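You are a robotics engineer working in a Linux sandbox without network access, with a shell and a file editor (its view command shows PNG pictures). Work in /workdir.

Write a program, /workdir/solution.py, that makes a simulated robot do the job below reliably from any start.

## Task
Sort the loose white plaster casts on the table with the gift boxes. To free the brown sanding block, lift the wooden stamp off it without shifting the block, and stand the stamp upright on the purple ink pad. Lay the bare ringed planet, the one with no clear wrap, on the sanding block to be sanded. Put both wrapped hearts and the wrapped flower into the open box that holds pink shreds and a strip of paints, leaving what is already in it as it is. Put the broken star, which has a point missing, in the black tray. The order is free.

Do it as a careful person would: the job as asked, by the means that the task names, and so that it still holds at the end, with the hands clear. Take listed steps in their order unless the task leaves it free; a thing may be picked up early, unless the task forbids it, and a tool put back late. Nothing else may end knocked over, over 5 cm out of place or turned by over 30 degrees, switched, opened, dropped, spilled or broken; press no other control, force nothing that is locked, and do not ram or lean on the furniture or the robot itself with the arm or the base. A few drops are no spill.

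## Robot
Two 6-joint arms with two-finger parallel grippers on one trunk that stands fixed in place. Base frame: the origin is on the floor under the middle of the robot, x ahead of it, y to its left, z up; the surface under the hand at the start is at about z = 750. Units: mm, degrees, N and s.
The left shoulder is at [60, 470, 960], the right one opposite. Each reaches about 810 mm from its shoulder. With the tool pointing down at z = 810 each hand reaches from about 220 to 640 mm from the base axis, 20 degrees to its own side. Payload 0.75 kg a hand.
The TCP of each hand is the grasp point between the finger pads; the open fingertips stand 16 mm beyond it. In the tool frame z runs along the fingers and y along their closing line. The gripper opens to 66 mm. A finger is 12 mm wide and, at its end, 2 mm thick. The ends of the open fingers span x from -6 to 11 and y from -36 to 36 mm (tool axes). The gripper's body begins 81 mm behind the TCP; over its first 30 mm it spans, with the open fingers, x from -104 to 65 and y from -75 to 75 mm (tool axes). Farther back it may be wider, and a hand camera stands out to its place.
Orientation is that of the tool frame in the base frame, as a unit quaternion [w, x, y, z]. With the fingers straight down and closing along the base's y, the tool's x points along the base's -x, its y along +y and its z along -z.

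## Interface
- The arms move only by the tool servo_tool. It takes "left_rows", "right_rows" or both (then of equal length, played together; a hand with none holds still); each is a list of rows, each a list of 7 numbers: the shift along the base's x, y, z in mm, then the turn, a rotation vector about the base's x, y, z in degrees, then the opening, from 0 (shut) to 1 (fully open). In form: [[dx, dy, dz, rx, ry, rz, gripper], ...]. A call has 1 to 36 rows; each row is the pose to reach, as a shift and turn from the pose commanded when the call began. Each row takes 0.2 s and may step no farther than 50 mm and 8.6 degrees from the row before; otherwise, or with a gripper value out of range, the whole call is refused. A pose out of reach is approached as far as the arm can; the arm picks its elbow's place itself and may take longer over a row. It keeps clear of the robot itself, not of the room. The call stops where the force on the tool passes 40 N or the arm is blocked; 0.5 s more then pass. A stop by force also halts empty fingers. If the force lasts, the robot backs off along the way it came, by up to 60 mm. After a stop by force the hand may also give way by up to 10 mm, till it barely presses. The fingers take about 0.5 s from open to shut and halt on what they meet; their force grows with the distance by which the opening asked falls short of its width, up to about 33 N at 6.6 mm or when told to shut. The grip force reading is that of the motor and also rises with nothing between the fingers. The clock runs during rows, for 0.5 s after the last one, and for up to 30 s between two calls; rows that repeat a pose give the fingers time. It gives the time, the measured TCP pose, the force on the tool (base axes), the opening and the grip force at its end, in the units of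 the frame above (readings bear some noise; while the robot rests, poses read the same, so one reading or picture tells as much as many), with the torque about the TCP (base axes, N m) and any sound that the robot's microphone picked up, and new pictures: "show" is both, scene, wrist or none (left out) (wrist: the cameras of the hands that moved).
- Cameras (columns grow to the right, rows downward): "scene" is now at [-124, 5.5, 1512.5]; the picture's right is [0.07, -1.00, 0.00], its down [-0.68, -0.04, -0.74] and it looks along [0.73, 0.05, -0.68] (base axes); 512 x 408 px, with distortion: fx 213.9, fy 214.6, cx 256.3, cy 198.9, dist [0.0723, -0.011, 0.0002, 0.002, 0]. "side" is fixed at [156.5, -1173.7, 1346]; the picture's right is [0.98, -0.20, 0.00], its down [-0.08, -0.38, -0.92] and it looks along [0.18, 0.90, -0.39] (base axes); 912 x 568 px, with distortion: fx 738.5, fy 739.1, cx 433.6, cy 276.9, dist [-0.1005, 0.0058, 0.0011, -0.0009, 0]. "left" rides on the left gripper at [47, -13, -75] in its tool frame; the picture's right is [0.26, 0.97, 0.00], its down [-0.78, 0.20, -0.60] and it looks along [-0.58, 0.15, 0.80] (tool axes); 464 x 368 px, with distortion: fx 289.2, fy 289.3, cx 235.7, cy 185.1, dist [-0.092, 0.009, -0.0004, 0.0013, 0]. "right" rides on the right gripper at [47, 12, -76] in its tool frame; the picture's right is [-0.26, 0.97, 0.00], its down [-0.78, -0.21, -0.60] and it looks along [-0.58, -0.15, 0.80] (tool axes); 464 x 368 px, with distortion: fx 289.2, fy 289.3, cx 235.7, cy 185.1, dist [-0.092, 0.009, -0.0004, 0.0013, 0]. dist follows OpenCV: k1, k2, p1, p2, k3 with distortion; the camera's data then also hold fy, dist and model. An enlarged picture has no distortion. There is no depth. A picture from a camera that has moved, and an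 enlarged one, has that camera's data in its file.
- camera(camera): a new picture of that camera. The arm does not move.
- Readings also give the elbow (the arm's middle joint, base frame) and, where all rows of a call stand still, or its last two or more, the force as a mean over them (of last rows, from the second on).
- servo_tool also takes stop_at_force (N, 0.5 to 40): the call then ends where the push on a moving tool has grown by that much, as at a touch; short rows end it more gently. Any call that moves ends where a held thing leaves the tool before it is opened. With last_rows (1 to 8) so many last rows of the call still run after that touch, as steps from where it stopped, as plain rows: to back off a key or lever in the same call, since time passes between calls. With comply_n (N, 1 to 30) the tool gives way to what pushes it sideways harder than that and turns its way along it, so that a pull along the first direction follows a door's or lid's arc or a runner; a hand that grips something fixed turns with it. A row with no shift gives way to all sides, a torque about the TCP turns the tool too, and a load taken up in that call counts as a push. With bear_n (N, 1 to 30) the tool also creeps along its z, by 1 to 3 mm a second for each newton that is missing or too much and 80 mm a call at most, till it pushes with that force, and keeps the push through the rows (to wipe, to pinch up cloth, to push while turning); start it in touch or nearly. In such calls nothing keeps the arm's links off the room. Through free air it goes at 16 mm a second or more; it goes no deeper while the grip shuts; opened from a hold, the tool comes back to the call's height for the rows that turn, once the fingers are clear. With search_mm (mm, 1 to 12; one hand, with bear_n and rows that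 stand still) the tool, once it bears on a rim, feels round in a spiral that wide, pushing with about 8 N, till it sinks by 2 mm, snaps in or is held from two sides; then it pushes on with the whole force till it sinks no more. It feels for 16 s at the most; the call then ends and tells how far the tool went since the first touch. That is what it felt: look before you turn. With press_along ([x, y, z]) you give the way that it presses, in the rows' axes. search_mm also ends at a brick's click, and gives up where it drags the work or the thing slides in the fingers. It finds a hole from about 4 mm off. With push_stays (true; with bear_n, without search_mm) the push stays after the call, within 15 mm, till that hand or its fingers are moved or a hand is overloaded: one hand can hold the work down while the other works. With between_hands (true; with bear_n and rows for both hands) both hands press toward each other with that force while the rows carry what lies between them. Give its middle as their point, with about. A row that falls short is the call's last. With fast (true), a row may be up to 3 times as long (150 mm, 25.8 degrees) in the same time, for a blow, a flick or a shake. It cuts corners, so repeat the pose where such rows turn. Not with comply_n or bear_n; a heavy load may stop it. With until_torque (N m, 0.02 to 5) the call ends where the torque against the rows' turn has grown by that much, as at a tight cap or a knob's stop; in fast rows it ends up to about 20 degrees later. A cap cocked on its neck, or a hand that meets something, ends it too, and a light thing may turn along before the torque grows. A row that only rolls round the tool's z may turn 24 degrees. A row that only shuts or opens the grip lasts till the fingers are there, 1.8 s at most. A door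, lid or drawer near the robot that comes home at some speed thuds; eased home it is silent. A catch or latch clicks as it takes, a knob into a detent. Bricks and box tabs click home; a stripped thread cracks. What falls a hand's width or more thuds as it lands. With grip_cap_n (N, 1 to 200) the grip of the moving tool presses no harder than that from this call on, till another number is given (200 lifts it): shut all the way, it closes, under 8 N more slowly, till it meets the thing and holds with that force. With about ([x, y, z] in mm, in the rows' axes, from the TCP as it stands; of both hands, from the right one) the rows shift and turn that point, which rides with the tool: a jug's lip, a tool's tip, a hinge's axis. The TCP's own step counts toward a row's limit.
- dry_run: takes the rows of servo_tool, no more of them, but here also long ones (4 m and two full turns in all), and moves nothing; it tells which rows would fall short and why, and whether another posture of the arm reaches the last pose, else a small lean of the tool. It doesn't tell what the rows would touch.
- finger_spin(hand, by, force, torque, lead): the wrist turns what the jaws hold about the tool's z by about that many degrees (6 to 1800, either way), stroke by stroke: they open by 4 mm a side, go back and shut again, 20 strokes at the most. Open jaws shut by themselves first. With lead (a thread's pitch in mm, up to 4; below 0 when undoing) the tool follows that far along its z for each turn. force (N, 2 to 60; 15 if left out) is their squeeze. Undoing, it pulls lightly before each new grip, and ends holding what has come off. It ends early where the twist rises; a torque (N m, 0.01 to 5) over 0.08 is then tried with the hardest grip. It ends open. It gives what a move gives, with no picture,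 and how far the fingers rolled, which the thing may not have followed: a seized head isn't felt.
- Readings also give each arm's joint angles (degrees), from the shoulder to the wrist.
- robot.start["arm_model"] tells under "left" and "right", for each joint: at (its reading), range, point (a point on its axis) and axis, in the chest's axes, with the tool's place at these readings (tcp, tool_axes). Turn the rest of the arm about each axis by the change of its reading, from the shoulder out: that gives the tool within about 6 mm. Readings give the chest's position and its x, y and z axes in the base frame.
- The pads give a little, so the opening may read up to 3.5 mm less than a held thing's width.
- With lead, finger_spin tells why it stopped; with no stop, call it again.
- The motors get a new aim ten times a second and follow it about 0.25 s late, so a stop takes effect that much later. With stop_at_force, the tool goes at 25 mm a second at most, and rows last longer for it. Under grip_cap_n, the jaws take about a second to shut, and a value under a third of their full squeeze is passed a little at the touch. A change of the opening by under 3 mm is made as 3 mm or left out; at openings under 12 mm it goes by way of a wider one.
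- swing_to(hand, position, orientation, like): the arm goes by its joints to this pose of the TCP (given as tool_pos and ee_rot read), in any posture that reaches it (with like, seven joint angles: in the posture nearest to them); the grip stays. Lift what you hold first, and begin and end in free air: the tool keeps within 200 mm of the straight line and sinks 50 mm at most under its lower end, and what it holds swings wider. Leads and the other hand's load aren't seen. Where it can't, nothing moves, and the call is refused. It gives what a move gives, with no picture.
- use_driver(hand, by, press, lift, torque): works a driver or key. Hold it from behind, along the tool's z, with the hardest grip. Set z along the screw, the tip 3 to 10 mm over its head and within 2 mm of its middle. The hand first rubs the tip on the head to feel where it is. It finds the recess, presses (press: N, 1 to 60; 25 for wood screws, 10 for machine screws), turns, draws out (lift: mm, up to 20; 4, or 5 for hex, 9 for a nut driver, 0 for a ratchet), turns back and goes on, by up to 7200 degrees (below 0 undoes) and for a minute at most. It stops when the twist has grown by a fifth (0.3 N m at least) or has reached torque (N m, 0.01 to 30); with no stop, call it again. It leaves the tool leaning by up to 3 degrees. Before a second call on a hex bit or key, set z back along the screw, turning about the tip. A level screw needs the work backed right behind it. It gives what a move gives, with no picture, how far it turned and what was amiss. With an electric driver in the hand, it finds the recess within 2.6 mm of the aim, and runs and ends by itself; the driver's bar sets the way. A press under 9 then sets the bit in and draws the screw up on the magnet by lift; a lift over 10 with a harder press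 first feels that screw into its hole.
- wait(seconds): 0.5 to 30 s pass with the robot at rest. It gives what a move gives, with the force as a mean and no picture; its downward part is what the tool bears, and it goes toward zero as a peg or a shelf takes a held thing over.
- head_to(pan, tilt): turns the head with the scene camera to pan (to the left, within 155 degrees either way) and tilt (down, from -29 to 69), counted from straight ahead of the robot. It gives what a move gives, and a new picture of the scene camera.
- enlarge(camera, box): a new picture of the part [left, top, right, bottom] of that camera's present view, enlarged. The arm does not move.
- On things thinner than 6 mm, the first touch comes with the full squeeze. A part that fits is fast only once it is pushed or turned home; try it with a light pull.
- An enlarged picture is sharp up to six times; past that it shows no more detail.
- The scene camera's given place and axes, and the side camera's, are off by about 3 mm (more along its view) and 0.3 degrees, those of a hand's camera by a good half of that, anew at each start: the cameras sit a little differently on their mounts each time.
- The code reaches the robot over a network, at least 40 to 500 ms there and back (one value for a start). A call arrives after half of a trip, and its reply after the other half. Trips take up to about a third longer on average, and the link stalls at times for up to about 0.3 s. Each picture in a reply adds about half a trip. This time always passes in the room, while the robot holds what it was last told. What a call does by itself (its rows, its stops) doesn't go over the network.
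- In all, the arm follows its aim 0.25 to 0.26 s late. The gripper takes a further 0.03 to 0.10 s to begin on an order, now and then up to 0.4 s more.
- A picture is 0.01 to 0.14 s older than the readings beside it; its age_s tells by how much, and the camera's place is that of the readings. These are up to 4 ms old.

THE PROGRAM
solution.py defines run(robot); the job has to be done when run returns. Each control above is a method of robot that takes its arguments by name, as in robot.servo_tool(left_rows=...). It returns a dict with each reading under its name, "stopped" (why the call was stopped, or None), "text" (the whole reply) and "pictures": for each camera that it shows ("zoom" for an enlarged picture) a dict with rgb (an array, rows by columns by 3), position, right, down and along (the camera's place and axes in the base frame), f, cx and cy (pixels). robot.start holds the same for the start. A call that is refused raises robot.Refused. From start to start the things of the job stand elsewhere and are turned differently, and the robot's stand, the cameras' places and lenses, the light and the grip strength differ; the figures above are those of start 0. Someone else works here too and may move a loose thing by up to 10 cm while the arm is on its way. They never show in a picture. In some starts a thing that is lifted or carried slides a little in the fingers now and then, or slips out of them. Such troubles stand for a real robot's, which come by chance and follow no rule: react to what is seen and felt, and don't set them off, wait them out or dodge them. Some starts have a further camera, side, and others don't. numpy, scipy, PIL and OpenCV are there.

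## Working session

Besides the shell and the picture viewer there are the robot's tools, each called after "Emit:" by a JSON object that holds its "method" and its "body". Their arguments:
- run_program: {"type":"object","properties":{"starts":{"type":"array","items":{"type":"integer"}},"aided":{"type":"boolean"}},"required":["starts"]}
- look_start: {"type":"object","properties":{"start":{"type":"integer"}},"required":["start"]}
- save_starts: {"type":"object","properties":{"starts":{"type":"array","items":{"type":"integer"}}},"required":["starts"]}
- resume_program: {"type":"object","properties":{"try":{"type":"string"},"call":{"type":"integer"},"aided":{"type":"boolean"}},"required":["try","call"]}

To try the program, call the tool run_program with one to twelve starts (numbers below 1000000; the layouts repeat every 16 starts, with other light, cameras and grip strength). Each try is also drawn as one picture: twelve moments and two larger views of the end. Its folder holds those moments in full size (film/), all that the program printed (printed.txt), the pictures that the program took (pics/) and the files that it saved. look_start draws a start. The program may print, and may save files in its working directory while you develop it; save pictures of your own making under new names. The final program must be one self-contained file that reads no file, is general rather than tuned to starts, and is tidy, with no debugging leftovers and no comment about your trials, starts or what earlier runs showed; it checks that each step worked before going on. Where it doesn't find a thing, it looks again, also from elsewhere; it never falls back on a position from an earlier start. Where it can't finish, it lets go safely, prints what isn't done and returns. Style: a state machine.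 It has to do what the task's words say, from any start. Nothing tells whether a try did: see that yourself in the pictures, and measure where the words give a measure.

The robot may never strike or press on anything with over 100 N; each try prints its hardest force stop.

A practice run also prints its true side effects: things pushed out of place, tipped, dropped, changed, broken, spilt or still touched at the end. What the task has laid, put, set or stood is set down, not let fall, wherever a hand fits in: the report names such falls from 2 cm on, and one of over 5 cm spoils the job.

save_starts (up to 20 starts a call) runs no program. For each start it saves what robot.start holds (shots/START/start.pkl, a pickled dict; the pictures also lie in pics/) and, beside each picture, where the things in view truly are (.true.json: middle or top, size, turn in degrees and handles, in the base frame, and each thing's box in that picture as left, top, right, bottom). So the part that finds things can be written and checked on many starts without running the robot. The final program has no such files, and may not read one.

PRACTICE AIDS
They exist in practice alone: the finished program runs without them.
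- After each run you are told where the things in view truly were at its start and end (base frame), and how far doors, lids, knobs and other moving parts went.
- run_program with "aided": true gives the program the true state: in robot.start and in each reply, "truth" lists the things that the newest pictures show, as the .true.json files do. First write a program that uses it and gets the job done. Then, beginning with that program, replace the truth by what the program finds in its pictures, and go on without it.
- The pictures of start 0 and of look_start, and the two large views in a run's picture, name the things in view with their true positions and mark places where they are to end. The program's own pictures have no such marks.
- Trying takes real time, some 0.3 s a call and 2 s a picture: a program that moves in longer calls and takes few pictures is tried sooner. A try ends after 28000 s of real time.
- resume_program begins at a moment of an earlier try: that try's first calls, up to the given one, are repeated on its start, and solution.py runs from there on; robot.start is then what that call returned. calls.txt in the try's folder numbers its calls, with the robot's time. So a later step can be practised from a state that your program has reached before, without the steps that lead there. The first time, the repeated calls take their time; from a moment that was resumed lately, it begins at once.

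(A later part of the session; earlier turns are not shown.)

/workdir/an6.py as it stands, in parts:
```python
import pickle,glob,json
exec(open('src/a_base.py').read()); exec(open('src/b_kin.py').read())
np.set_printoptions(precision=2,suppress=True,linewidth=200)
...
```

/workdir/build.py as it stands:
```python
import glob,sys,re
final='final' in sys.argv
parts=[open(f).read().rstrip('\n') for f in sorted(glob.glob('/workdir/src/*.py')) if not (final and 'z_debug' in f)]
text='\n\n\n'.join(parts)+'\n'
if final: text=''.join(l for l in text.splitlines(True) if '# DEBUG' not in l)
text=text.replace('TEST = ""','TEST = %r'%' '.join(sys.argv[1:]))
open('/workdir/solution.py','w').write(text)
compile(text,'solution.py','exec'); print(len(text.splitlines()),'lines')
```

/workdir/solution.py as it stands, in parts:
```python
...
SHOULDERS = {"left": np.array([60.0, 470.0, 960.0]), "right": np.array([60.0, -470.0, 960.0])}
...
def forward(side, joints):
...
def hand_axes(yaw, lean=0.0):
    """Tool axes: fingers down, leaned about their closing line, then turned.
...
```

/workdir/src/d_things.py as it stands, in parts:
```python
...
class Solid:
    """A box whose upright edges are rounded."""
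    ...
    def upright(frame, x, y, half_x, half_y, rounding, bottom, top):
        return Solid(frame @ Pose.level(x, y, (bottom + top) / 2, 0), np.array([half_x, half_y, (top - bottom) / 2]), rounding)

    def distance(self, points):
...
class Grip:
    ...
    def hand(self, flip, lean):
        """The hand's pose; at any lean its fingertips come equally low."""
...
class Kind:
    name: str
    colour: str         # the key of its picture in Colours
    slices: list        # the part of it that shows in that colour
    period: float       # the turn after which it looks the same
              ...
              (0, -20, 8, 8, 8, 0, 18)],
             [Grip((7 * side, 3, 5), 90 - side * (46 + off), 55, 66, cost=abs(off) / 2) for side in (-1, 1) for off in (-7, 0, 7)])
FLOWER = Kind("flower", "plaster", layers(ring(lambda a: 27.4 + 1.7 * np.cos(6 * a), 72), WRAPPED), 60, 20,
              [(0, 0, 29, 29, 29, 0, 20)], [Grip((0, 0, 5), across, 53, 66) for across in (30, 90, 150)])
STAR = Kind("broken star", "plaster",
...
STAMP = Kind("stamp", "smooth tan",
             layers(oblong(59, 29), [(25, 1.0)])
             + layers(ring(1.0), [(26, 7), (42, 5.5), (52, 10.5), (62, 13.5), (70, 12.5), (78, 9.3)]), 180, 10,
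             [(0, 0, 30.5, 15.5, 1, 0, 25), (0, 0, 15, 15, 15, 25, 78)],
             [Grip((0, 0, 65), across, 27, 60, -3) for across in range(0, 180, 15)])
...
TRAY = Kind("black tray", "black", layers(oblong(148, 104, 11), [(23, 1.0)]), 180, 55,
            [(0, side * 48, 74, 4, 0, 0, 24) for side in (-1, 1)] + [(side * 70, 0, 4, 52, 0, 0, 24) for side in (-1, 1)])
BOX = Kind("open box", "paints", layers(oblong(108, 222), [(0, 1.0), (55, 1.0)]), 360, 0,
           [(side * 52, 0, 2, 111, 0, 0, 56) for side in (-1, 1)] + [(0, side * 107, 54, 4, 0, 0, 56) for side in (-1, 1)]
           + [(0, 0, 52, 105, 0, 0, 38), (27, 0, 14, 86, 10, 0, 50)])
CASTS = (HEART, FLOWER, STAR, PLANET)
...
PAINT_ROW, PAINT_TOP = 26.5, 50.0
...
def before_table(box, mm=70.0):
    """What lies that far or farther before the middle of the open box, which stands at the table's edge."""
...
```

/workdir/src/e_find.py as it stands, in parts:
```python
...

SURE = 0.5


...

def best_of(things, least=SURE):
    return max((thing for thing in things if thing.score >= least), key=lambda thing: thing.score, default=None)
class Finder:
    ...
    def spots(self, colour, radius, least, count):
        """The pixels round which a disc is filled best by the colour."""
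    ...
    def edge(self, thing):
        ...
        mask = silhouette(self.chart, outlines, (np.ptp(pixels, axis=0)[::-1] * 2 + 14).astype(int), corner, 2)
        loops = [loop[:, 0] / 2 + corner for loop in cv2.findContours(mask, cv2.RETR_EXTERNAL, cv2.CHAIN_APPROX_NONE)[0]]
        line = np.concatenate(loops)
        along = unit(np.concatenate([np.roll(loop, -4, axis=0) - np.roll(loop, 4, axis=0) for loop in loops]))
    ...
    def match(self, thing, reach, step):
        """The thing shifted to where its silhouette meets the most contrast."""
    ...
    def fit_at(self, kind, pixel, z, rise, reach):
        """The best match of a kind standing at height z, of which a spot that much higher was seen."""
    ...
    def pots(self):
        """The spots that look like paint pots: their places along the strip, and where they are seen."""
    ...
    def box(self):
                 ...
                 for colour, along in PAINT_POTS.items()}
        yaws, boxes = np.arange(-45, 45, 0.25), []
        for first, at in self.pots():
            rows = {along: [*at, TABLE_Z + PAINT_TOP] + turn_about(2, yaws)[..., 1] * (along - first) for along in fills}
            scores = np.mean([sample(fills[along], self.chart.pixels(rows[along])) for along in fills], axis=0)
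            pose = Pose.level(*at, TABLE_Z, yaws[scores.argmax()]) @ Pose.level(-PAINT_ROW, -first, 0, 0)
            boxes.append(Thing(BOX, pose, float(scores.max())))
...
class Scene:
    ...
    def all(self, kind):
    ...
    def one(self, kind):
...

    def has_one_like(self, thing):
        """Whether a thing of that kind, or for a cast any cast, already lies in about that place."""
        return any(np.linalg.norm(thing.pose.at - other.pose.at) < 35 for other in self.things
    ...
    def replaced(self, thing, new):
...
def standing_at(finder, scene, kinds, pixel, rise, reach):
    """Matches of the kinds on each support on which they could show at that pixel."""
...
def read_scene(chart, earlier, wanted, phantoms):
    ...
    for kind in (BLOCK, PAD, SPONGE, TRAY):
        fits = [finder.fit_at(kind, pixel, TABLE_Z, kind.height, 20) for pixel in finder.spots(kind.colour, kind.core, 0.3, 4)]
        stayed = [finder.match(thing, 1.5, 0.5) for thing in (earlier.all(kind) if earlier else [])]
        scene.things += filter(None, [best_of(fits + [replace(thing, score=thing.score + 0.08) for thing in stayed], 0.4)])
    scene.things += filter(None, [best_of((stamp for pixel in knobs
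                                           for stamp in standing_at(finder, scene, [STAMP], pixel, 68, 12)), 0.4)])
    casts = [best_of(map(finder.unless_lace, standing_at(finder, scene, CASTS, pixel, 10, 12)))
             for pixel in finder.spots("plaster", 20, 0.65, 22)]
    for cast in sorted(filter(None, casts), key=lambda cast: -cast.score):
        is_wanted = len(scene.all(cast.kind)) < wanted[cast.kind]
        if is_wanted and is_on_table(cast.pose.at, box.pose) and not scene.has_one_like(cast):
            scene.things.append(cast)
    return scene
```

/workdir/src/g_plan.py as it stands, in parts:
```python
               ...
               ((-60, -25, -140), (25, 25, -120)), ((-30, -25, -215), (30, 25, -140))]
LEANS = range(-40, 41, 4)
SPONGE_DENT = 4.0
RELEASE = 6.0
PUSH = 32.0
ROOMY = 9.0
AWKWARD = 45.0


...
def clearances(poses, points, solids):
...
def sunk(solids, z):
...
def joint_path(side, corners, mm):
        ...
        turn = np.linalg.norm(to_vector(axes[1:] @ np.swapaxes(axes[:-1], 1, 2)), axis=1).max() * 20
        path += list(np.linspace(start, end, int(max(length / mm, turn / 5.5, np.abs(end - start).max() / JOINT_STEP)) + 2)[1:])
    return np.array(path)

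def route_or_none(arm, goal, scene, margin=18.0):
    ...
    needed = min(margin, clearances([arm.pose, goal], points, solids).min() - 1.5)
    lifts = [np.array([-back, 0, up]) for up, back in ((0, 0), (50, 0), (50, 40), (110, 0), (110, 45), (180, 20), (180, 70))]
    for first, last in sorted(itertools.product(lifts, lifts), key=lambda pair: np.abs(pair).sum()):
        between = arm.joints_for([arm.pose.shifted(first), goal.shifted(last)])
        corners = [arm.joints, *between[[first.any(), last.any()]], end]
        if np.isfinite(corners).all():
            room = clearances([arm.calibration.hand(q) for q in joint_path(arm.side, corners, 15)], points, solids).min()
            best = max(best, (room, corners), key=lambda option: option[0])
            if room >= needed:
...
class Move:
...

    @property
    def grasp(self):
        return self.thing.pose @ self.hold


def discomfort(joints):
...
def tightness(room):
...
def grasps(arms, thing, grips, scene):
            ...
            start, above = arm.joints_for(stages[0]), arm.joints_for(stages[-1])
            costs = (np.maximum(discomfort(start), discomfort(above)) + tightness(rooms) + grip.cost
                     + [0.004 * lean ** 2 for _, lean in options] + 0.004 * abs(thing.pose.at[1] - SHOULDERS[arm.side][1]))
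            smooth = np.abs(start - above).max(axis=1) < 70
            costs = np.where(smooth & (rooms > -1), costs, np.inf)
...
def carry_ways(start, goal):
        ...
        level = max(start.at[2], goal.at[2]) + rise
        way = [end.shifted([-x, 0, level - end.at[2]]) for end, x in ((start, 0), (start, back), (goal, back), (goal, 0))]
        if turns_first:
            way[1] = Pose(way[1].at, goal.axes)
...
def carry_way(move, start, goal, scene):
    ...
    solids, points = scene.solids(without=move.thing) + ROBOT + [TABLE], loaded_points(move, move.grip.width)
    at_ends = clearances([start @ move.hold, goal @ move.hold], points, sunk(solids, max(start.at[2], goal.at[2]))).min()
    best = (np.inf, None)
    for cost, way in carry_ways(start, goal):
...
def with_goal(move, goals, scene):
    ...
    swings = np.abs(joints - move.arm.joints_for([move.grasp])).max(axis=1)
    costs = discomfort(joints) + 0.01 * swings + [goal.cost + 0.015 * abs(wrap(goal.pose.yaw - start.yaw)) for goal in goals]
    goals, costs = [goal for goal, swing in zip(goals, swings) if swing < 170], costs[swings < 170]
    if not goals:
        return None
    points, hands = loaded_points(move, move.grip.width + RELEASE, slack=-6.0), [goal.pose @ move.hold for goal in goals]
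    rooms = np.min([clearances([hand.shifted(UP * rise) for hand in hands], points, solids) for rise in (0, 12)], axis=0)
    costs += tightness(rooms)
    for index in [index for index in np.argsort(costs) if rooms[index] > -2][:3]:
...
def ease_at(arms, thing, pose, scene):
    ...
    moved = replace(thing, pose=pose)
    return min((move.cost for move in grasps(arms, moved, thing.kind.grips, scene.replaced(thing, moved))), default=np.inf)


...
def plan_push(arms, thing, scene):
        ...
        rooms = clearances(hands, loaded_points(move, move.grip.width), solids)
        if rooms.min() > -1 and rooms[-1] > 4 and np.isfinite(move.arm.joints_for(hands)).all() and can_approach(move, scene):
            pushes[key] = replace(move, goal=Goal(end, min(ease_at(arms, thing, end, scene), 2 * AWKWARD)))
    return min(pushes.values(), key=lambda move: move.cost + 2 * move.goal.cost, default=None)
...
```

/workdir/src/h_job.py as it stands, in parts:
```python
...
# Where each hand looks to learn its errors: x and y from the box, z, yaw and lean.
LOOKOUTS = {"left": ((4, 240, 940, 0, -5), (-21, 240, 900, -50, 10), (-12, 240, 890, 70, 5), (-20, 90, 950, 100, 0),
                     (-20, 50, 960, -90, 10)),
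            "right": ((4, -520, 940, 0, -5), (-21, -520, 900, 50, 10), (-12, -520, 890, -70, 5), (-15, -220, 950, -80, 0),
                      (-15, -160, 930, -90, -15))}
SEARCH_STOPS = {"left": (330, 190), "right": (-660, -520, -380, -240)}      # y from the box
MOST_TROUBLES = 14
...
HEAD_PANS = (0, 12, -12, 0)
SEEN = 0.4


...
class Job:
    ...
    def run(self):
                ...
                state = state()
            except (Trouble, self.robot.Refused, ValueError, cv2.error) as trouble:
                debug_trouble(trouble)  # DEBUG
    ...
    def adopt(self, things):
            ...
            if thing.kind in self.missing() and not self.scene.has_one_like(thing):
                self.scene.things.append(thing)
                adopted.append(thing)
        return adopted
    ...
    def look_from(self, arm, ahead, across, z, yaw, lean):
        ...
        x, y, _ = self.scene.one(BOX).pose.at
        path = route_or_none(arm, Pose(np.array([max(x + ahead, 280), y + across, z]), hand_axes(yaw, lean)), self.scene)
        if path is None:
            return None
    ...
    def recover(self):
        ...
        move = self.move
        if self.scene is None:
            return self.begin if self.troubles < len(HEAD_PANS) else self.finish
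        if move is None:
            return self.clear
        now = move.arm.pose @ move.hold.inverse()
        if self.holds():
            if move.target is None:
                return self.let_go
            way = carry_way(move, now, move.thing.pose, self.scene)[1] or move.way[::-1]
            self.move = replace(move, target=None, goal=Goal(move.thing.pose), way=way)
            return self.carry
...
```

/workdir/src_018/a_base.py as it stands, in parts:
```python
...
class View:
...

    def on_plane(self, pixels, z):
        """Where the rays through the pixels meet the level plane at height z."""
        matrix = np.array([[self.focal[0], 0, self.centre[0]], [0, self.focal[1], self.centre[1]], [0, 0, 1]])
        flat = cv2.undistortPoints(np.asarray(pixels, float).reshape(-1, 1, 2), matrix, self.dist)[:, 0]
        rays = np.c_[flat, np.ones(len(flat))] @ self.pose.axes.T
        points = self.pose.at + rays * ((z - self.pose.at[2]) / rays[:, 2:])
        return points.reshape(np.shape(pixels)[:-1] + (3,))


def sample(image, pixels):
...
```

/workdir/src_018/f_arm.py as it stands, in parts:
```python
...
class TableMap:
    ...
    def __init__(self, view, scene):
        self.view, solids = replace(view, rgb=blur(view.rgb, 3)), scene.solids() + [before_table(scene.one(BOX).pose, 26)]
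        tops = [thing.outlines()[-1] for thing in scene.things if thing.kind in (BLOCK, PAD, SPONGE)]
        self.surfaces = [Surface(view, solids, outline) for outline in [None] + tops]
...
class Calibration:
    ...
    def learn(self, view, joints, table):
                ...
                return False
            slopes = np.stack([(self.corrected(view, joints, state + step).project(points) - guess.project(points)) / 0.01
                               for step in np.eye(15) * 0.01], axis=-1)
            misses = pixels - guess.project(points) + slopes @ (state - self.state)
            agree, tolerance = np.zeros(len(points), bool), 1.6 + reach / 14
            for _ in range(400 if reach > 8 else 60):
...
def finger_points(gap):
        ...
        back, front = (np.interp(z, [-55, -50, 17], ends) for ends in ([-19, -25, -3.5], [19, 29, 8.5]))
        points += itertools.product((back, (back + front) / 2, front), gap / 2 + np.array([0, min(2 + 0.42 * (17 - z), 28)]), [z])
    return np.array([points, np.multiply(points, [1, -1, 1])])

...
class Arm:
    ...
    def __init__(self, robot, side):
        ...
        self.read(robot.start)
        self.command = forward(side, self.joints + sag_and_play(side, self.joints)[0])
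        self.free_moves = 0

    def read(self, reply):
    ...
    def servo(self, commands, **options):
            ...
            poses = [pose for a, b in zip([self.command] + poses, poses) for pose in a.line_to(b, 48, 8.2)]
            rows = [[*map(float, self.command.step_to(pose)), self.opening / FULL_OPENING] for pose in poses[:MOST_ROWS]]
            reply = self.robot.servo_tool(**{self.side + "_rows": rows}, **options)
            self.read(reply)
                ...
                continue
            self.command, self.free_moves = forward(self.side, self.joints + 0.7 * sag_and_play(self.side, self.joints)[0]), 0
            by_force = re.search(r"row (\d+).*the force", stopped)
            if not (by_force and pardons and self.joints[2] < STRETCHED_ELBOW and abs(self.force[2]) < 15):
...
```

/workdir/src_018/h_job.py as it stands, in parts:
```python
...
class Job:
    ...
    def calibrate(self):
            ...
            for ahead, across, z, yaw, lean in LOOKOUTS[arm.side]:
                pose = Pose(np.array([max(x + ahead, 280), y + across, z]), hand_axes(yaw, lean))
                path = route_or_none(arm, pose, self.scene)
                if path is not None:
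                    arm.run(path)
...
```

```bash
cd /workdir && grep -l on_plane *.py | tr '\n' ' '; python3 - <<'E'
from sub import sub
sub('a_base.py','''
    def on_plane(self, pixels, z):
        """Where the rays through the pixels meet the level plane at height z."""
        matrix = np.array([[self.focal[0], 0, self.centre[0]], [0, self.focal[1], self.centre[1]], [0, 0, 1]])
        flat = cv2.undistortPoints(np.asarray(pixels, float).reshape(-1, 1, 2), matrix, self.dist)[:, 0]
        rays = np.c_[flat, np.ones(len(flat))] @ self.pose.axes.T
        points = self.pose.at + rays * ((z - self.pose.at[2]) / rays[:, 2:])
        return points.reshape(np.shape(pixels)[:-1] + (3,))
''','')
sub('d_things.py','''        return Solid(frame @ Pose.level(x, y, (bottom + top) / 2, 0), np.array([half_x, half_y, (top - bottom) / 2]), rounding)
''','''        middle = frame @ Pose.level(x, y, (bottom + top) / 2, 0)
        return Solid(middle, np.array([half_x, half_y, (top - bottom) / 2]), rounding)
''','''55, 66, cost=abs(off) / 2) for side in (-1, 1) for off in (-7, 0, 7)])
''','''55, 66, cost=abs(off) / 2)
              for side in (-1, 1) for off in (-7, 0, 7)])
''','''0, 24) for side in (-1, 1)] + [(side * 70''','''0, 24) for side in (-1, 1)]
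            + [(side * 70''','''0, 56) for side in (-1, 1)] + [(0, side * 107''','''0, 56) for side in (-1, 1)]
           + [(0, side * 107''','''    colour: str         # the key of its picture in Colours
''','''    colour: str         # a key of colour_shares
''')
sub('e_find.py','''        loops = [loop[:, 0] / 2 + corner for loop in cv2.findContours(mask, cv2.RETR_EXTERNAL, cv2.CHAIN_APPROX_NONE)[0]]
''','''        contours, _ = cv2.findContours(mask, cv2.RETR_EXTERNAL, cv2.CHAIN_APPROX_NONE)
        loops = [contour[:, 0] / 2 + corner for contour in contours]
''','''        yaws, boxes = np.arange(-45, 45, 0.25), []
        for first, at in self.pots():
            rows = {along: [*at, TABLE_Z + PAINT_TOP] + turn_about(2, yaws)[..., 1] * (along - first) for along in fills}
''','''        yaws, boxes = np.arange(-45, 45, 0.25), []
        directions = turn_about(2, yaws)[..., 1]
        for first, at in self.pots():
            rows = {along: [*at, TABLE_Z + PAINT_TOP] + directions * (along - first) for along in fills}
''','''        fits = [finder.fit_at(kind, pixel, TABLE_Z, kind.height, 20) for pixel in finder.spots(kind.colour, kind.core, 0.3, 4)]
        stayed = [finder.match(thing, 1.5, 0.5) for thing in (earlier.all(kind) if earlier else [])]
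        scene.things += filter(None, [best_of(fits + [replace(thing, score=thing.score + 0.08) for thing in stayed], 0.4)])
    scene.things += filter(None, [best_of((stamp for pixel in knobs
                                           for stamp in standing_at(finder, scene, [STAMP], pixel, 68, 12)), 0.4)])
    casts = [best_of(map(finder.unless_lace, standing_at(finder, scene, CASTS, pixel, 10, 12)))
             for pixel in finder.spots("plaster", 20, 0.65, 22)]
''','''        spots = finder.spots(kind.colour, kind.core, 0.3, 4)
        fits = [finder.fit_at(kind, pixel, TABLE_Z, kind.height, 20) for pixel in spots]
        stayed = [finder.match(thing, 1.5, 0.5) for thing in (earlier.all(kind) if earlier else [])]
        scene.add(best_of(fits + [replace(thing, score=thing.score + 0.08) for thing in stayed], SEEN))
    scene.add(best_of((stamp for pixel in knobs for stamp in standing_at(finder, scene, [STAMP], pixel, 68, 12)), SEEN))
    casts = [best_of(map(finder.unless_lace, standing_at(finder, scene, CASTS, pixel, 10, 12)), SURE)
             for pixel in finder.spots("plaster", 20, 0.65, 22)]
''','''SURE = 0.5
''','''SEEN = 0.4      # the least score of a match
SURE = 0.5      # and of a cast that may lie anywhere, since other white things resemble it
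''','def best_of(things, least=SURE):','def best_of(things, least):','''    def has_one_like(self, thing):
''','''    def add(self, thing):
        if thing:
            self.things.append(thing)

    def has_one_like(self, thing):
''','''            scene.things.append(cast)
''','''            scene.add(cast)
''')
sub('f_arm.py','''        self.view, solids = replace(view, rgb=blur(view.rgb, 3)), scene.solids() + [before_table(scene.one(BOX).pose, 26)]
''','''        self.view = replace(view, rgb=blur(view.rgb, 3))
        solids = scene.solids() + [before_table(scene.one(BOX).pose, 26)]
''','''            slopes = np.stack([(self.corrected(view, joints, state + step).project(points) - guess.project(points)) / 0.01
                               for step in np.eye(15) * 0.01], axis=-1)
            misses = pixels - guess.project(points) + slopes @ (state - self.state)
''','''            expected = guess.project(points)
            slopes = np.stack([(self.corrected(view, joints, state + step).project(points) - expected) / 0.01
                               for step in np.eye(15) * 0.01], axis=-1)
            misses = pixels - expected + slopes @ (state - self.state)
''','''        points += itertools.product((back, (back + front) / 2, front), gap / 2 + np.array([0, min(2 + 0.42 * (17 - z), 28)]), [z])
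''','''        thickness = min(2 + 0.42 * (17 - z), 28)
        points += itertools.product((back, (back + front) / 2, front), (gap / 2, gap / 2 + thickness), [z])
''','''            rows = [[*map(float, self.command.step_to(pose)), self.opening / FULL_OPENING] for pose in poses[:MOST_ROWS]]
''','''            rows = [[*self.command.step_to(pose).tolist(), self.opening / FULL_OPENING] for pose in poses[:MOST_ROWS]]
''','''            self.command, self.free_moves = forward(self.side, self.joints + 0.7 * sag_and_play(self.side, self.joints)[0]), 0
''','''            self.guess_command(0.7)
''','''        self.command = forward(side, self.joints + sag_and_play(side, self.joints)[0])
        self.free_moves = 0
''','''        self.guess_command(1.0)
''','''    @property
    def pose(self):
        return self.calibration.hand(self.joints)
''','''    def guess_command(self, share):
        """Takes the commanded pose, which no reading gives, to lie that share of the sag above the measured one."""
        self.command = forward(self.side, self.joints + share * sag_and_play(self.side, self.joints)[0])
        self.free_moves = 0

    @property
    def pose(self):
        return self.calibration.hand(self.joints)
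''')
sub('g_plan.py','''        path += list(np.linspace(start, end, int(max(length / mm, turn / 5.5, np.abs(end - start).max() / JOINT_STEP)) + 2)[1:])
''','''        steps = max(length / mm, turn / 5.5, np.abs(end - start).max() / JOINT_STEP)
        path += list(np.linspace(start, end, int(steps) + 2)[1:])
''','''    lifts = [np.array([-back, 0, up]) for up, back in ((0, 0), (50, 0), (50, 40), (110, 0), (110, 45), (180, 20), (180, 70))]
    for first, last in sorted(itertools.product(lifts, lifts), key=lambda pair: np.abs(pair).sum()):
''','''    for first, last in sorted(itertools.product(LIFTS, LIFTS), key=lambda pair: np.abs(pair).sum()):
''','''LEANS = range(-40, 41, 4)
SPONGE_DENT = 4.0
RELEASE = 6.0
PUSH = 32.0
ROOMY = 9.0
AWKWARD = 45.0
''','''LIFTS = np.array([(0, 0, 0), (0, 0, 50), (-40, 0, 50), (0, 0, 110), (-45, 0, 110), (-20, 0, 180), (-70, 0, 180)])
LEANS = range(-40, 41, 4)
SPONGE_DENT = 4.0   # how much lower the fingertips go on the sponge
RELEASE = 6.0       # the least by which the fingers open to let go
PUSH = 32.0         # the length of a push
ROOMY = 9.0         # the clearance from which on a pose costs nothing
AWKWARD = 45.0      # the cost from which on it may pay to make room first
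''','''            room = clearances([arm.calibration.hand(q) for q in joint_path(arm.side, corners, 15)], points, solids).min()
''','''            hands = [arm.calibration.hand(joints) for joints in joint_path(arm.side, corners, 15)]
            room = clearances(hands, points, solids).min()
''','''            costs = (np.maximum(discomfort(start), discomfort(above)) + tightness(rooms) + grip.cost
                     + [0.004 * lean ** 2 for _, lean in options] + 0.004 * abs(thing.pose.at[1] - SHOULDERS[arm.side][1]))
''','''            distance = abs(thing.pose.at[1] - SHOULDERS[arm.side][1])
            costs = (np.maximum(discomfort(start), discomfort(above)) + tightness(rooms) + grip.cost
                     + [0.004 * lean ** 2 for _, lean in options] + 0.004 * distance)
''','''        way = [end.shifted([-x, 0, level - end.at[2]]) for end, x in ((start, 0), (start, back), (goal, back), (goal, 0))]
''','''        corners = (start, 0), (start, back), (goal, back), (goal, 0)
        way = [pose.shifted([-x, 0, level - pose.at[2]]) for pose, x in corners]
''','''    at_ends = clearances([start @ move.hold, goal @ move.hold], points, sunk(solids, max(start.at[2], goal.at[2]))).min()
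''','''    floor = max(start.at[2], goal.at[2])
    at_ends = clearances([start @ move.hold, goal @ move.hold], points, sunk(solids, floor)).min()
''','''    costs = discomfort(joints) + 0.01 * swings + [goal.cost + 0.015 * abs(wrap(goal.pose.yaw - start.yaw)) for goal in goals]
''','''    turns = np.abs([wrap(goal.pose.yaw - start.yaw) for goal in goals])
    costs = discomfort(joints) + 0.01 * swings + 0.015 * turns + [goal.cost for goal in goals]
''','''    points, hands = loaded_points(move, move.grip.width + RELEASE, slack=-6.0), [goal.pose @ move.hold for goal in goals]
    rooms = np.min([clearances([hand.shifted(UP * rise) for hand in hands], points, solids) for rise in (0, 12)], axis=0)
''','''    points = loaded_points(move, move.grip.width + RELEASE, slack=-6.0)
    rooms = np.min([clearances([goal.pose.shifted(UP * rise) @ move.hold for goal in goals], points, solids)
                    for rise in (0, 12)], axis=0)
''','''    return min((move.cost for move in grasps(arms, moved, thing.kind.grips, scene.replaced(thing, moved))), default=np.inf)
''','''    moves = grasps(arms, moved, thing.kind.grips, scene.replaced(thing, moved))
    return moves[0].cost if moves else np.inf
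''','''        if rooms.min() > -1 and rooms[-1] > 4 and np.isfinite(move.arm.joints_for(hands)).all() and can_approach(move, scene):
''','''        is_free = rooms.min() > -1 and rooms[-1] > 4
        if is_free and np.isfinite(move.arm.joints_for(hands)).all() and can_approach(move, scene):
''')
sub('h_job.py','''LOOKOUTS = {"left": ((4, 240, 940, 0, -5), (-21, 240, 900, -50, 10), (-12, 240, 890, 70, 5), (-20, 90, 950, 100, 0),
                     (-20, 50, 960, -90, 10)),
            "right": ((4, -520, 940, 0, -5), (-21, -520, 900, 50, 10), (-12, -520, 890, -70, 5), (-15, -220, 950, -80, 0),
                      (-15, -160, 930, -90, -15))}
''','''LOOKOUTS = {"left": ((4, 240, 940, 0, -5), (-21, 240, 900, -50, 10), (-12, 240, 890, 70, 5),
                     (-20, 90, 950, 100, 0), (-20, 50, 960, -90, 10)),
            "right": ((4, -520, 940, 0, -5), (-21, -520, 900, 50, 10), (-12, -520, 890, -70, 5),
                      (-15, -220, 950, -80, 0), (-15, -160, 930, -90, -15))}
''','''        path = route_or_none(arm, Pose(np.array([max(x + ahead, 280), y + across, z]), hand_axes(yaw, lean)), self.scene)
''','''        pose = Pose(np.array([max(x + ahead, 280), y + across, z]), hand_axes(yaw, lean))
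        path = route_or_none(arm, pose, self.scene)
''','SEEN = 0.4\n','','''                self.scene.things.append(thing)
''','''                self.scene.add(thing)
''','(Trouble, self.robot.Refused, ValueError, cv2.error)','(Trouble, self.robot.Refused, ValueError, LookupError, cv2.error)',
'''        if self.scene is None:
            print("Not done: the open box wasn't found, so nothing was moved.")
            return None
        for kind in self.missing():
            print(f"Not done: a {kind.name} wasn't found.")
        for thing, target in self.errands():
            print(f"Not done: the {thing.kind.name} isn't at the {target.kind.name}.")
        print("finish: boxed", {slot: kind.name for slot, kind in self.boxed.items()}, "troubles", self.troubles)  # DEBUG
        return None
''','''        if self.scene is None:
            undone = ["the open box wasn't found, so nothing was moved"]
        else:
            undone = [f"a {kind.name} wasn't found" for kind in self.missing()]
            undone += [f"the {thing.kind.name} isn't at the {target.kind.name}" for thing, target in self.errands()]
        print(f"Not done: {'; '.join(undone)}." if undone else "Done.")
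''')
E
python3 build.py final; awk 'length>120' solution.py; SEED=1 python3 t19.py 3 12; python3 build.py
```

```text
exp4.py solution.py t32.py t33.py 1658 lines
3 12s LEFT [] 
   heart r y-143 l-16 q5=31 room10 t-10 up34 bk40 q4=-3>-10,65 g63.0 cost30
   PRE lanet r y-89 l-20 q5=39 room5 t0 PUSH q4=32>31,40 gNone cost20
12 21s LEFT [] 
   heart r y-134 l-20 q5=27 room7 t-70 up34 bk24 q4=-10>-19,80 g-63.0 cost40
   PRE lanet r y-92 l-20 q5=24 room5 t0 PUSH q4=49>49,25 gNone cost24
   PRE heart l y117 l-32 q5=24 room16 t0 up16 bk0 q4=-118>-107,27 gNone cost30
   heart l y-56 l12 q5=14 room11 t70 up34 bk12 q4=-27>16,44 g0.0 cost29
1793 lines
```

Emit:
{"method": "run_program", "body": {"starts": [108,109,110,111,112,113,114,115,116,117,118,119]}}

```text
start 108: the program ran to its end; ended at 485 s after 244 calls; force stops 0; side effects: none; picture: runs/021_start108/film.png
truly, at the start (base frame, mm): stamp middle [314.0, -220.0, 820.0], turned -90.0 degrees; ink pad middle [310.0, -126.0, 757.0], turned 0.0 degrees; wrapped plaster heart middle [296.0, 295.0, 760.0], turned -9.0 degrees; sample box top [282.0, 129.0, 753.0], turned -88.0 degrees; wrapped plaster flower middle [281.0, 387.0, 760.0], turned 3.0 degrees; wrapped plaster heart middle [313.0, -40.0, 793.0], turned -90.0 degrees; plaster planet middle [315.0, -300.0, 761.0], turned 0.0 degrees; sanding block middle [315.0, -220.0, 766.0], turned -90.0 degrees; broken plaster star middle [286.0, -429.0, 759.0], turned 160.0 degrees; black tray top [430.0, -370.0, 754.0], turned -89.0 degrees; sample box tuck flap middle [376.0, 132.0, 928.0], turned to 59.0 degrees (shut 0.0, open 90.0); sample box lid middle [356.0, 131.0, 855.0], turned to 115.0 degrees (shut 0.0, open 150.0);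 gift box lid middle [503.0, 94.0, 965.0], turned to -0.0 degrees (shut 0.0, open 150.0); gift box lid middle [496.0, -184.0, 909.0], turned to -0.0 degrees (shut 0.0, open 150.0); gift box middle [503.0, 78.0, 948.0], turned -180.0 degrees; pink paint pot lid middle [310.0, 59.0, 797.0], turned to -0.0 degrees (shut 0.0, open 160.0)
truly, at the end (base frame, mm): stamp middle [309.0, -124.0, 803.0], turned -8.0 degrees; ink pad middle [311.0, -126.0, 757.0], turned 0.0 degrees; wrapped plaster heart middle [266.0, 127.0, 804.0], turned -67.0 degrees; sample box top [283.0, 129.0, 753.0], turned -88.0 degrees; wrapped plaster flower middle [263.0, 194.0, 799.0], turned -37.0 degrees; wrapped plaster heart middle [261.0, 75.0, 798.0], turned -174.0 degrees; plaster planet middle [311.0, -224.0, 790.0], turned -129.0 degrees; sanding block middle [314.0, -221.0, 766.0], turned -90.0 degrees; broken plaster star middle [432.0, -365.0, 764.0], turned 159.0 degrees; black tray top [430.0, -370.0, 754.0], turned -89.0 degrees; gift box lid middle [473.0, 535.0, 965.0], turned to -0.0 degrees (shut 0.0, open 150.0); gift box middle [473.0, 551.0, 948.0], turned -1.0 degrees; gift box lid middle [492.0, 452.0, 965.0], turned to -0.0 degrees (shut 0.0, open 150.0); gift box middle [492.0, 436.0, 948.0], turned 180.0 degrees; gift box lid middle [492.0, 548.0, 909.0], turned to -0.0 degrees (shut 0.0, open 150.0); gift box lid middle [500.0, 429.0, 909.0], turned to -0.0 degrees (shut 0.0, open 150.0)
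truly, parts that move: sample box tuck flap turns from 0 (shut) to 90 (open) degrees: 59 at the start, 59 to 59 on the way, 59 at the end; sample box lid turns from 0 (shut) to 150 (open) degrees: 115 at the start, 115 to 115 on the way, 115 at the end; gift box lid turns from 0 (shut) to 150 (open) degrees: -0 at the start, -0 to -0 on the way, -0 at the end; gift box lid turns from 0 (shut) to 150 (open) degrees: -0 at the start, -0 to -0 on the way, -0 at the end; pink paint pot lid turns from 0 (shut) to 160 (open) degrees: -0 at the start, -0 to -0 on the way, -0 at the end; gift box lid turns from 0 (shut) to 150 (open) degrees: -0 at the start, -0 to -0 on the way, -0 at the end; gift box lid turns from 0 (shut) to 150 (open) degrees: -0 at the start, -0 to -0 on the way, -0 at the end; gift box lid turns from 0 (shut) to 150 (open) degrees: -0 at the start, -0 to -0 on the way, -0 at the end
Trouble in 'clear': the left arm was stopped: it fell short
Done.

start 109: the program ran to its end; ended at 473 s after 276 calls; force stops 0; side effects: none; picture: runs/021_start109/film.png
truly, at the start (base frame, mm): stamp middle [414.0, -170.0, 820.0], turned -90.0 degrees; ink pad middle [410.0, -76.0, 757.0], turned 0.0 degrees; wrapped plaster heart middle [413.0, 340.0, 760.0], turned -90.0 degrees; sample box top [382.0, 179.0, 753.0], turned -88.0 degrees; wrapped plaster flower middle [377.0, 413.0, 760.0], turned -172.0 degrees; wrapped plaster heart middle [413.0, 10.0, 793.0], turned -90.0 degrees; plaster planet middle [415.0, -250.0, 761.0], turned 0.0 degrees; sanding block middle [415.0, -170.0, 766.0], turned -90.0 degrees; broken plaster star middle [408.0, -429.0, 759.0], turned 74.0 degrees; black tray top [530.0, -320.0, 754.0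], turned -89.0 degrees; sample box tuck flap middle [476.0, 182.0, 928.0], turned to 59.0 degrees (shut 0.0, open 90.0); sample box lid middle [456.0, 181.0, 855.0], turned to 115.0 degrees (shut 0.0, open 150.0); gift box lid middle [596.0, -134.0, 909.0], turned to -0.0 degrees (shut 0.0, open 150.0); pink paint pot lid middle [410.0, 109.0, 797.0], turned to -0.0 degrees (shut 0.0, open 160.0); orange paint pot lid middle [410.0, 138.0, 797.0], turned to -0.0 degrees (shut 0.0, open 160.0); green paint pot lid middle [409.0, 166.0, 797.0], turned to -0.0 degrees (shut 0.0, open 160.0)
truly, at the end (base frame, mm): stamp middle [416.0, -78.0, 803.0], turned -168.0 degrees; ink pad middle [411.0, -75.0, 757.0], turned 0.0 degrees; wrapped plaster heart middle [371.0, 180.0, 804.0], turned -109.0 degrees; sample box top [384.0, 178.0, 753.0], turned -89.0 degrees; wrapped plaster flower middle [363.0, 219.0, 797.0], turned -161.0 degrees; wrapped plaster heart middle [362.0, 121.0, 798.0], turned -83.0 degrees; plaster planet middle [410.0, -158.0, 790.0], turned -75.0 degrees; sanding block middle [413.0, -169.0, 766.0], turned -90.0 degrees; broken plaster star middle [530.0, -323.0, 764.0], turned 31.0 degrees; black tray top [530.0, -320.0, 754.0], turned -89.0 degrees; gift box lid middle [573.0, 585.0, 965.0], turned to -0.0 degrees (shut 0.0, open 150.0); gift box lid middle [592.0, 502.0, 965.0], turned to -0.0 degrees (shut 0.0, open 150.0); gift box middle [573.0, 601.0, 948.0], turned 0.0 degrees; gift box middle [592.0, 486.0, 948.0], turned 180.0 degrees; gift box lid middle [600.0, 479.0, 909.0], turned to -0.0 degrees (shut 0.0, open 150.0); gift box lid middle [593.0, 598.0, 909.0], turned to -0.0 degrees (shut 0.0, open 150.0)
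truly, parts that move: sample box tuck flap turns from 0 (shut) to 90 (open) degrees: 59 at the start, 59 to 59 on the way, 59 at the end; sample box lid turns from 0 (shut) to 150 (open) degrees: 115 at the start, 115 to 115.4 on the way, 115.4 at the end; gift box lid turns from 0 (shut) to 150 (open) degrees: -0 at the start, -0 to -0 on the way, -0 at the end; pink paint pot lid turns from 0 (shut) to 160 (open) degrees: -0 at the start, -0 to -0 on the way, -0 at the end; orange paint pot lid turns from 0 (shut) to 160 (open) degrees: -0 at the start, -0 to -0 on the way, -0 at the end; green paint pot lid turns from 0 (shut) to 160 (open) degrees: -0 at the start, -0 to -0 on the way, -0 at the end; gift box lid turns from 0 (shut) to 150 (open) degrees: -0 at the start, -0 to -0 on the way, -0 at the end; gift box lid turns from 0 (shut) to 150 (open) degrees: -0 at the start, -0 to -0 on the way, -0 at the end
Trouble in 'carry': the left arm was stopped: stopped in row 6 (left hand): the held thing left the tool; the commanded pose is now the measured one
Done.

start 110: the program ran to its end; ended at 571 s after 293 calls; force stops 0; side effects: box f73 tipped; box f73 star tipped; box f73 rocket tipped; box f73 planet tipped; stock heart on the floor; ink pad was pushed out of place; picture: runs/021_start110/film.png
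truly, at the start (base frame, mm): stamp middle [314.0, -120.0, 820.0], turned -90.0 degrees; ink pad middle [310.0, -26.0, 757.0], turned 0.0 degrees; wrapped plaster heart middle [292.0, 435.0, 760.0], turned 116.0 degrees; sample box top [282.0, 229.0, 753.0], turned -88.0 degrees; wrapped plaster flower middle [303.0, 535.0, 760.0], turned -46.0 degrees; wrapped plaster heart middle [313.0, 60.0, 793.0], turned -90.0 degrees; plaster planet middle [315.0, -200.0, 761.0], turned 0.0 degrees; sanding block middle [315.0, -120.0, 766.0], turned -90.0 degrees; broken plaster star middle [282.0, -361.0, 759.0], turned -81.0 degrees; black tray top [430.0, -270.0, 754.0], turned -89.0 degrees; sample box tuck flap middle [376.0, 232.0, 928.0], turned to 59.0 degrees (shut 0.0, open 90.0); gift box lid middle [496.0, -84.0, 909.0], turned to -0.0 degrees (shut 0.0, open 150.0); gift box middle [497.0, -68.0, 892.0], turned -2.0 degrees; gift box lid middle [503.0, 194.0, 965.0], turned to -0.0 degrees (shut 0.0, open 150.0); gift box middle [503.0, 178.0, 948.0], turned -180.0 degrees; gift box lid middle [502.0, -42.0, 853.0], turned to -0.0 degrees (shut 0.0, open 150.0)
truly, at the end (base frame, mm): stamp middle [308.0, -236.0, 803.0], turned -3.0 degrees; ink pad middle [312.0, -238.0, 757.0], turned 5.0 degrees; wrapped plaster heart middle [262.0, 238.0, 10.0], turned 36.0 degrees; sample box top [277.0, 0.0, 753.0], turned -88.0 degrees; wrapped plaster flower middle [247.0, -47.0, 794.0], turned -86.0 degrees; wrapped plaster heart middle [255.0, 68.0, 799.0], turned -104.0 degrees; plaster planet middle [321.0, -321.0, 790.0], turned -106.0 degrees; sanding block middle [323.0, -325.0, 765.0], turned -85.0 degrees; broken plaster star middle [417.0, -283.0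, 763.0], turned -153.0 degrees; black tray top [419.0, -291.0, 753.0], turned -89.0 degrees; gift box lid middle [492.0, 552.0, 965.0], turned to -0.0 degrees (shut 0.0, open 150.0); gift box lid middle [473.0, 635.0, 965.0], turned to -0.0 degrees (shut 0.0, open 150.0); gift box middle [492.0, 536.0, 948.0], turned 180.0 degrees; gift box middle [473.0, 651.0, 948.0], turned -1.0 degrees; gift box lid middle [500.0, 529.0, 909.0], turned to -0.0 degrees (shut 0.0, open 150.0); gift box lid middle [515.0, 395.0, 965.0], turned to -0.0 degrees (shut 0.0, open 150.0)
truly, parts that move: sample box tuck flap turns from 0 (shut) to 90 (open) degrees: 59 at the start, 1.9 to 59 on the way, 1.9 at the end; gift box lid turns from 0 (shut) to 150 (open) degrees: -0 at the start, -0 to -0 on the way, -0 at the end; gift box lid turns from 0 (shut) to 150 (open) degrees: -0 at the start, -0 to -0 on the way, -0 at the end; gift box lid turns from 0 (shut) to 150 (open) degrees: -0 at the start, -0 to -0 on the way, -0 at the end; gift box lid turns from 0 (shut) to 150 (open) degrees: -0 at the start, -0 to -0 on the way, -0 at the end; gift box lid turns from 0 (shut) to 150 (open) degrees: -0 at the start, -0 to -0 on the way, -0 at the end; gift box lid turns from 0 (shut) to 150 (open) degrees: -0 at the start, -0 to -0 on the way, -0 at the end; gift box lid turns from 0 (shut) to 150 (open) degrees: -0 at the start, -0 to -0 on the way, -0 at the end
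Trouble in 'carry': the left arm was stopped: stopped in row 34 (left hand): the held thing left the tool; the commanded pose is now the measured one
Not done: a heart wasn't found; a flower wasn't found.

start 111: the program ran to its end; ended at 459 s after 255 calls; force stops 0; side effects: none; picture: runs/021_start111/film.png
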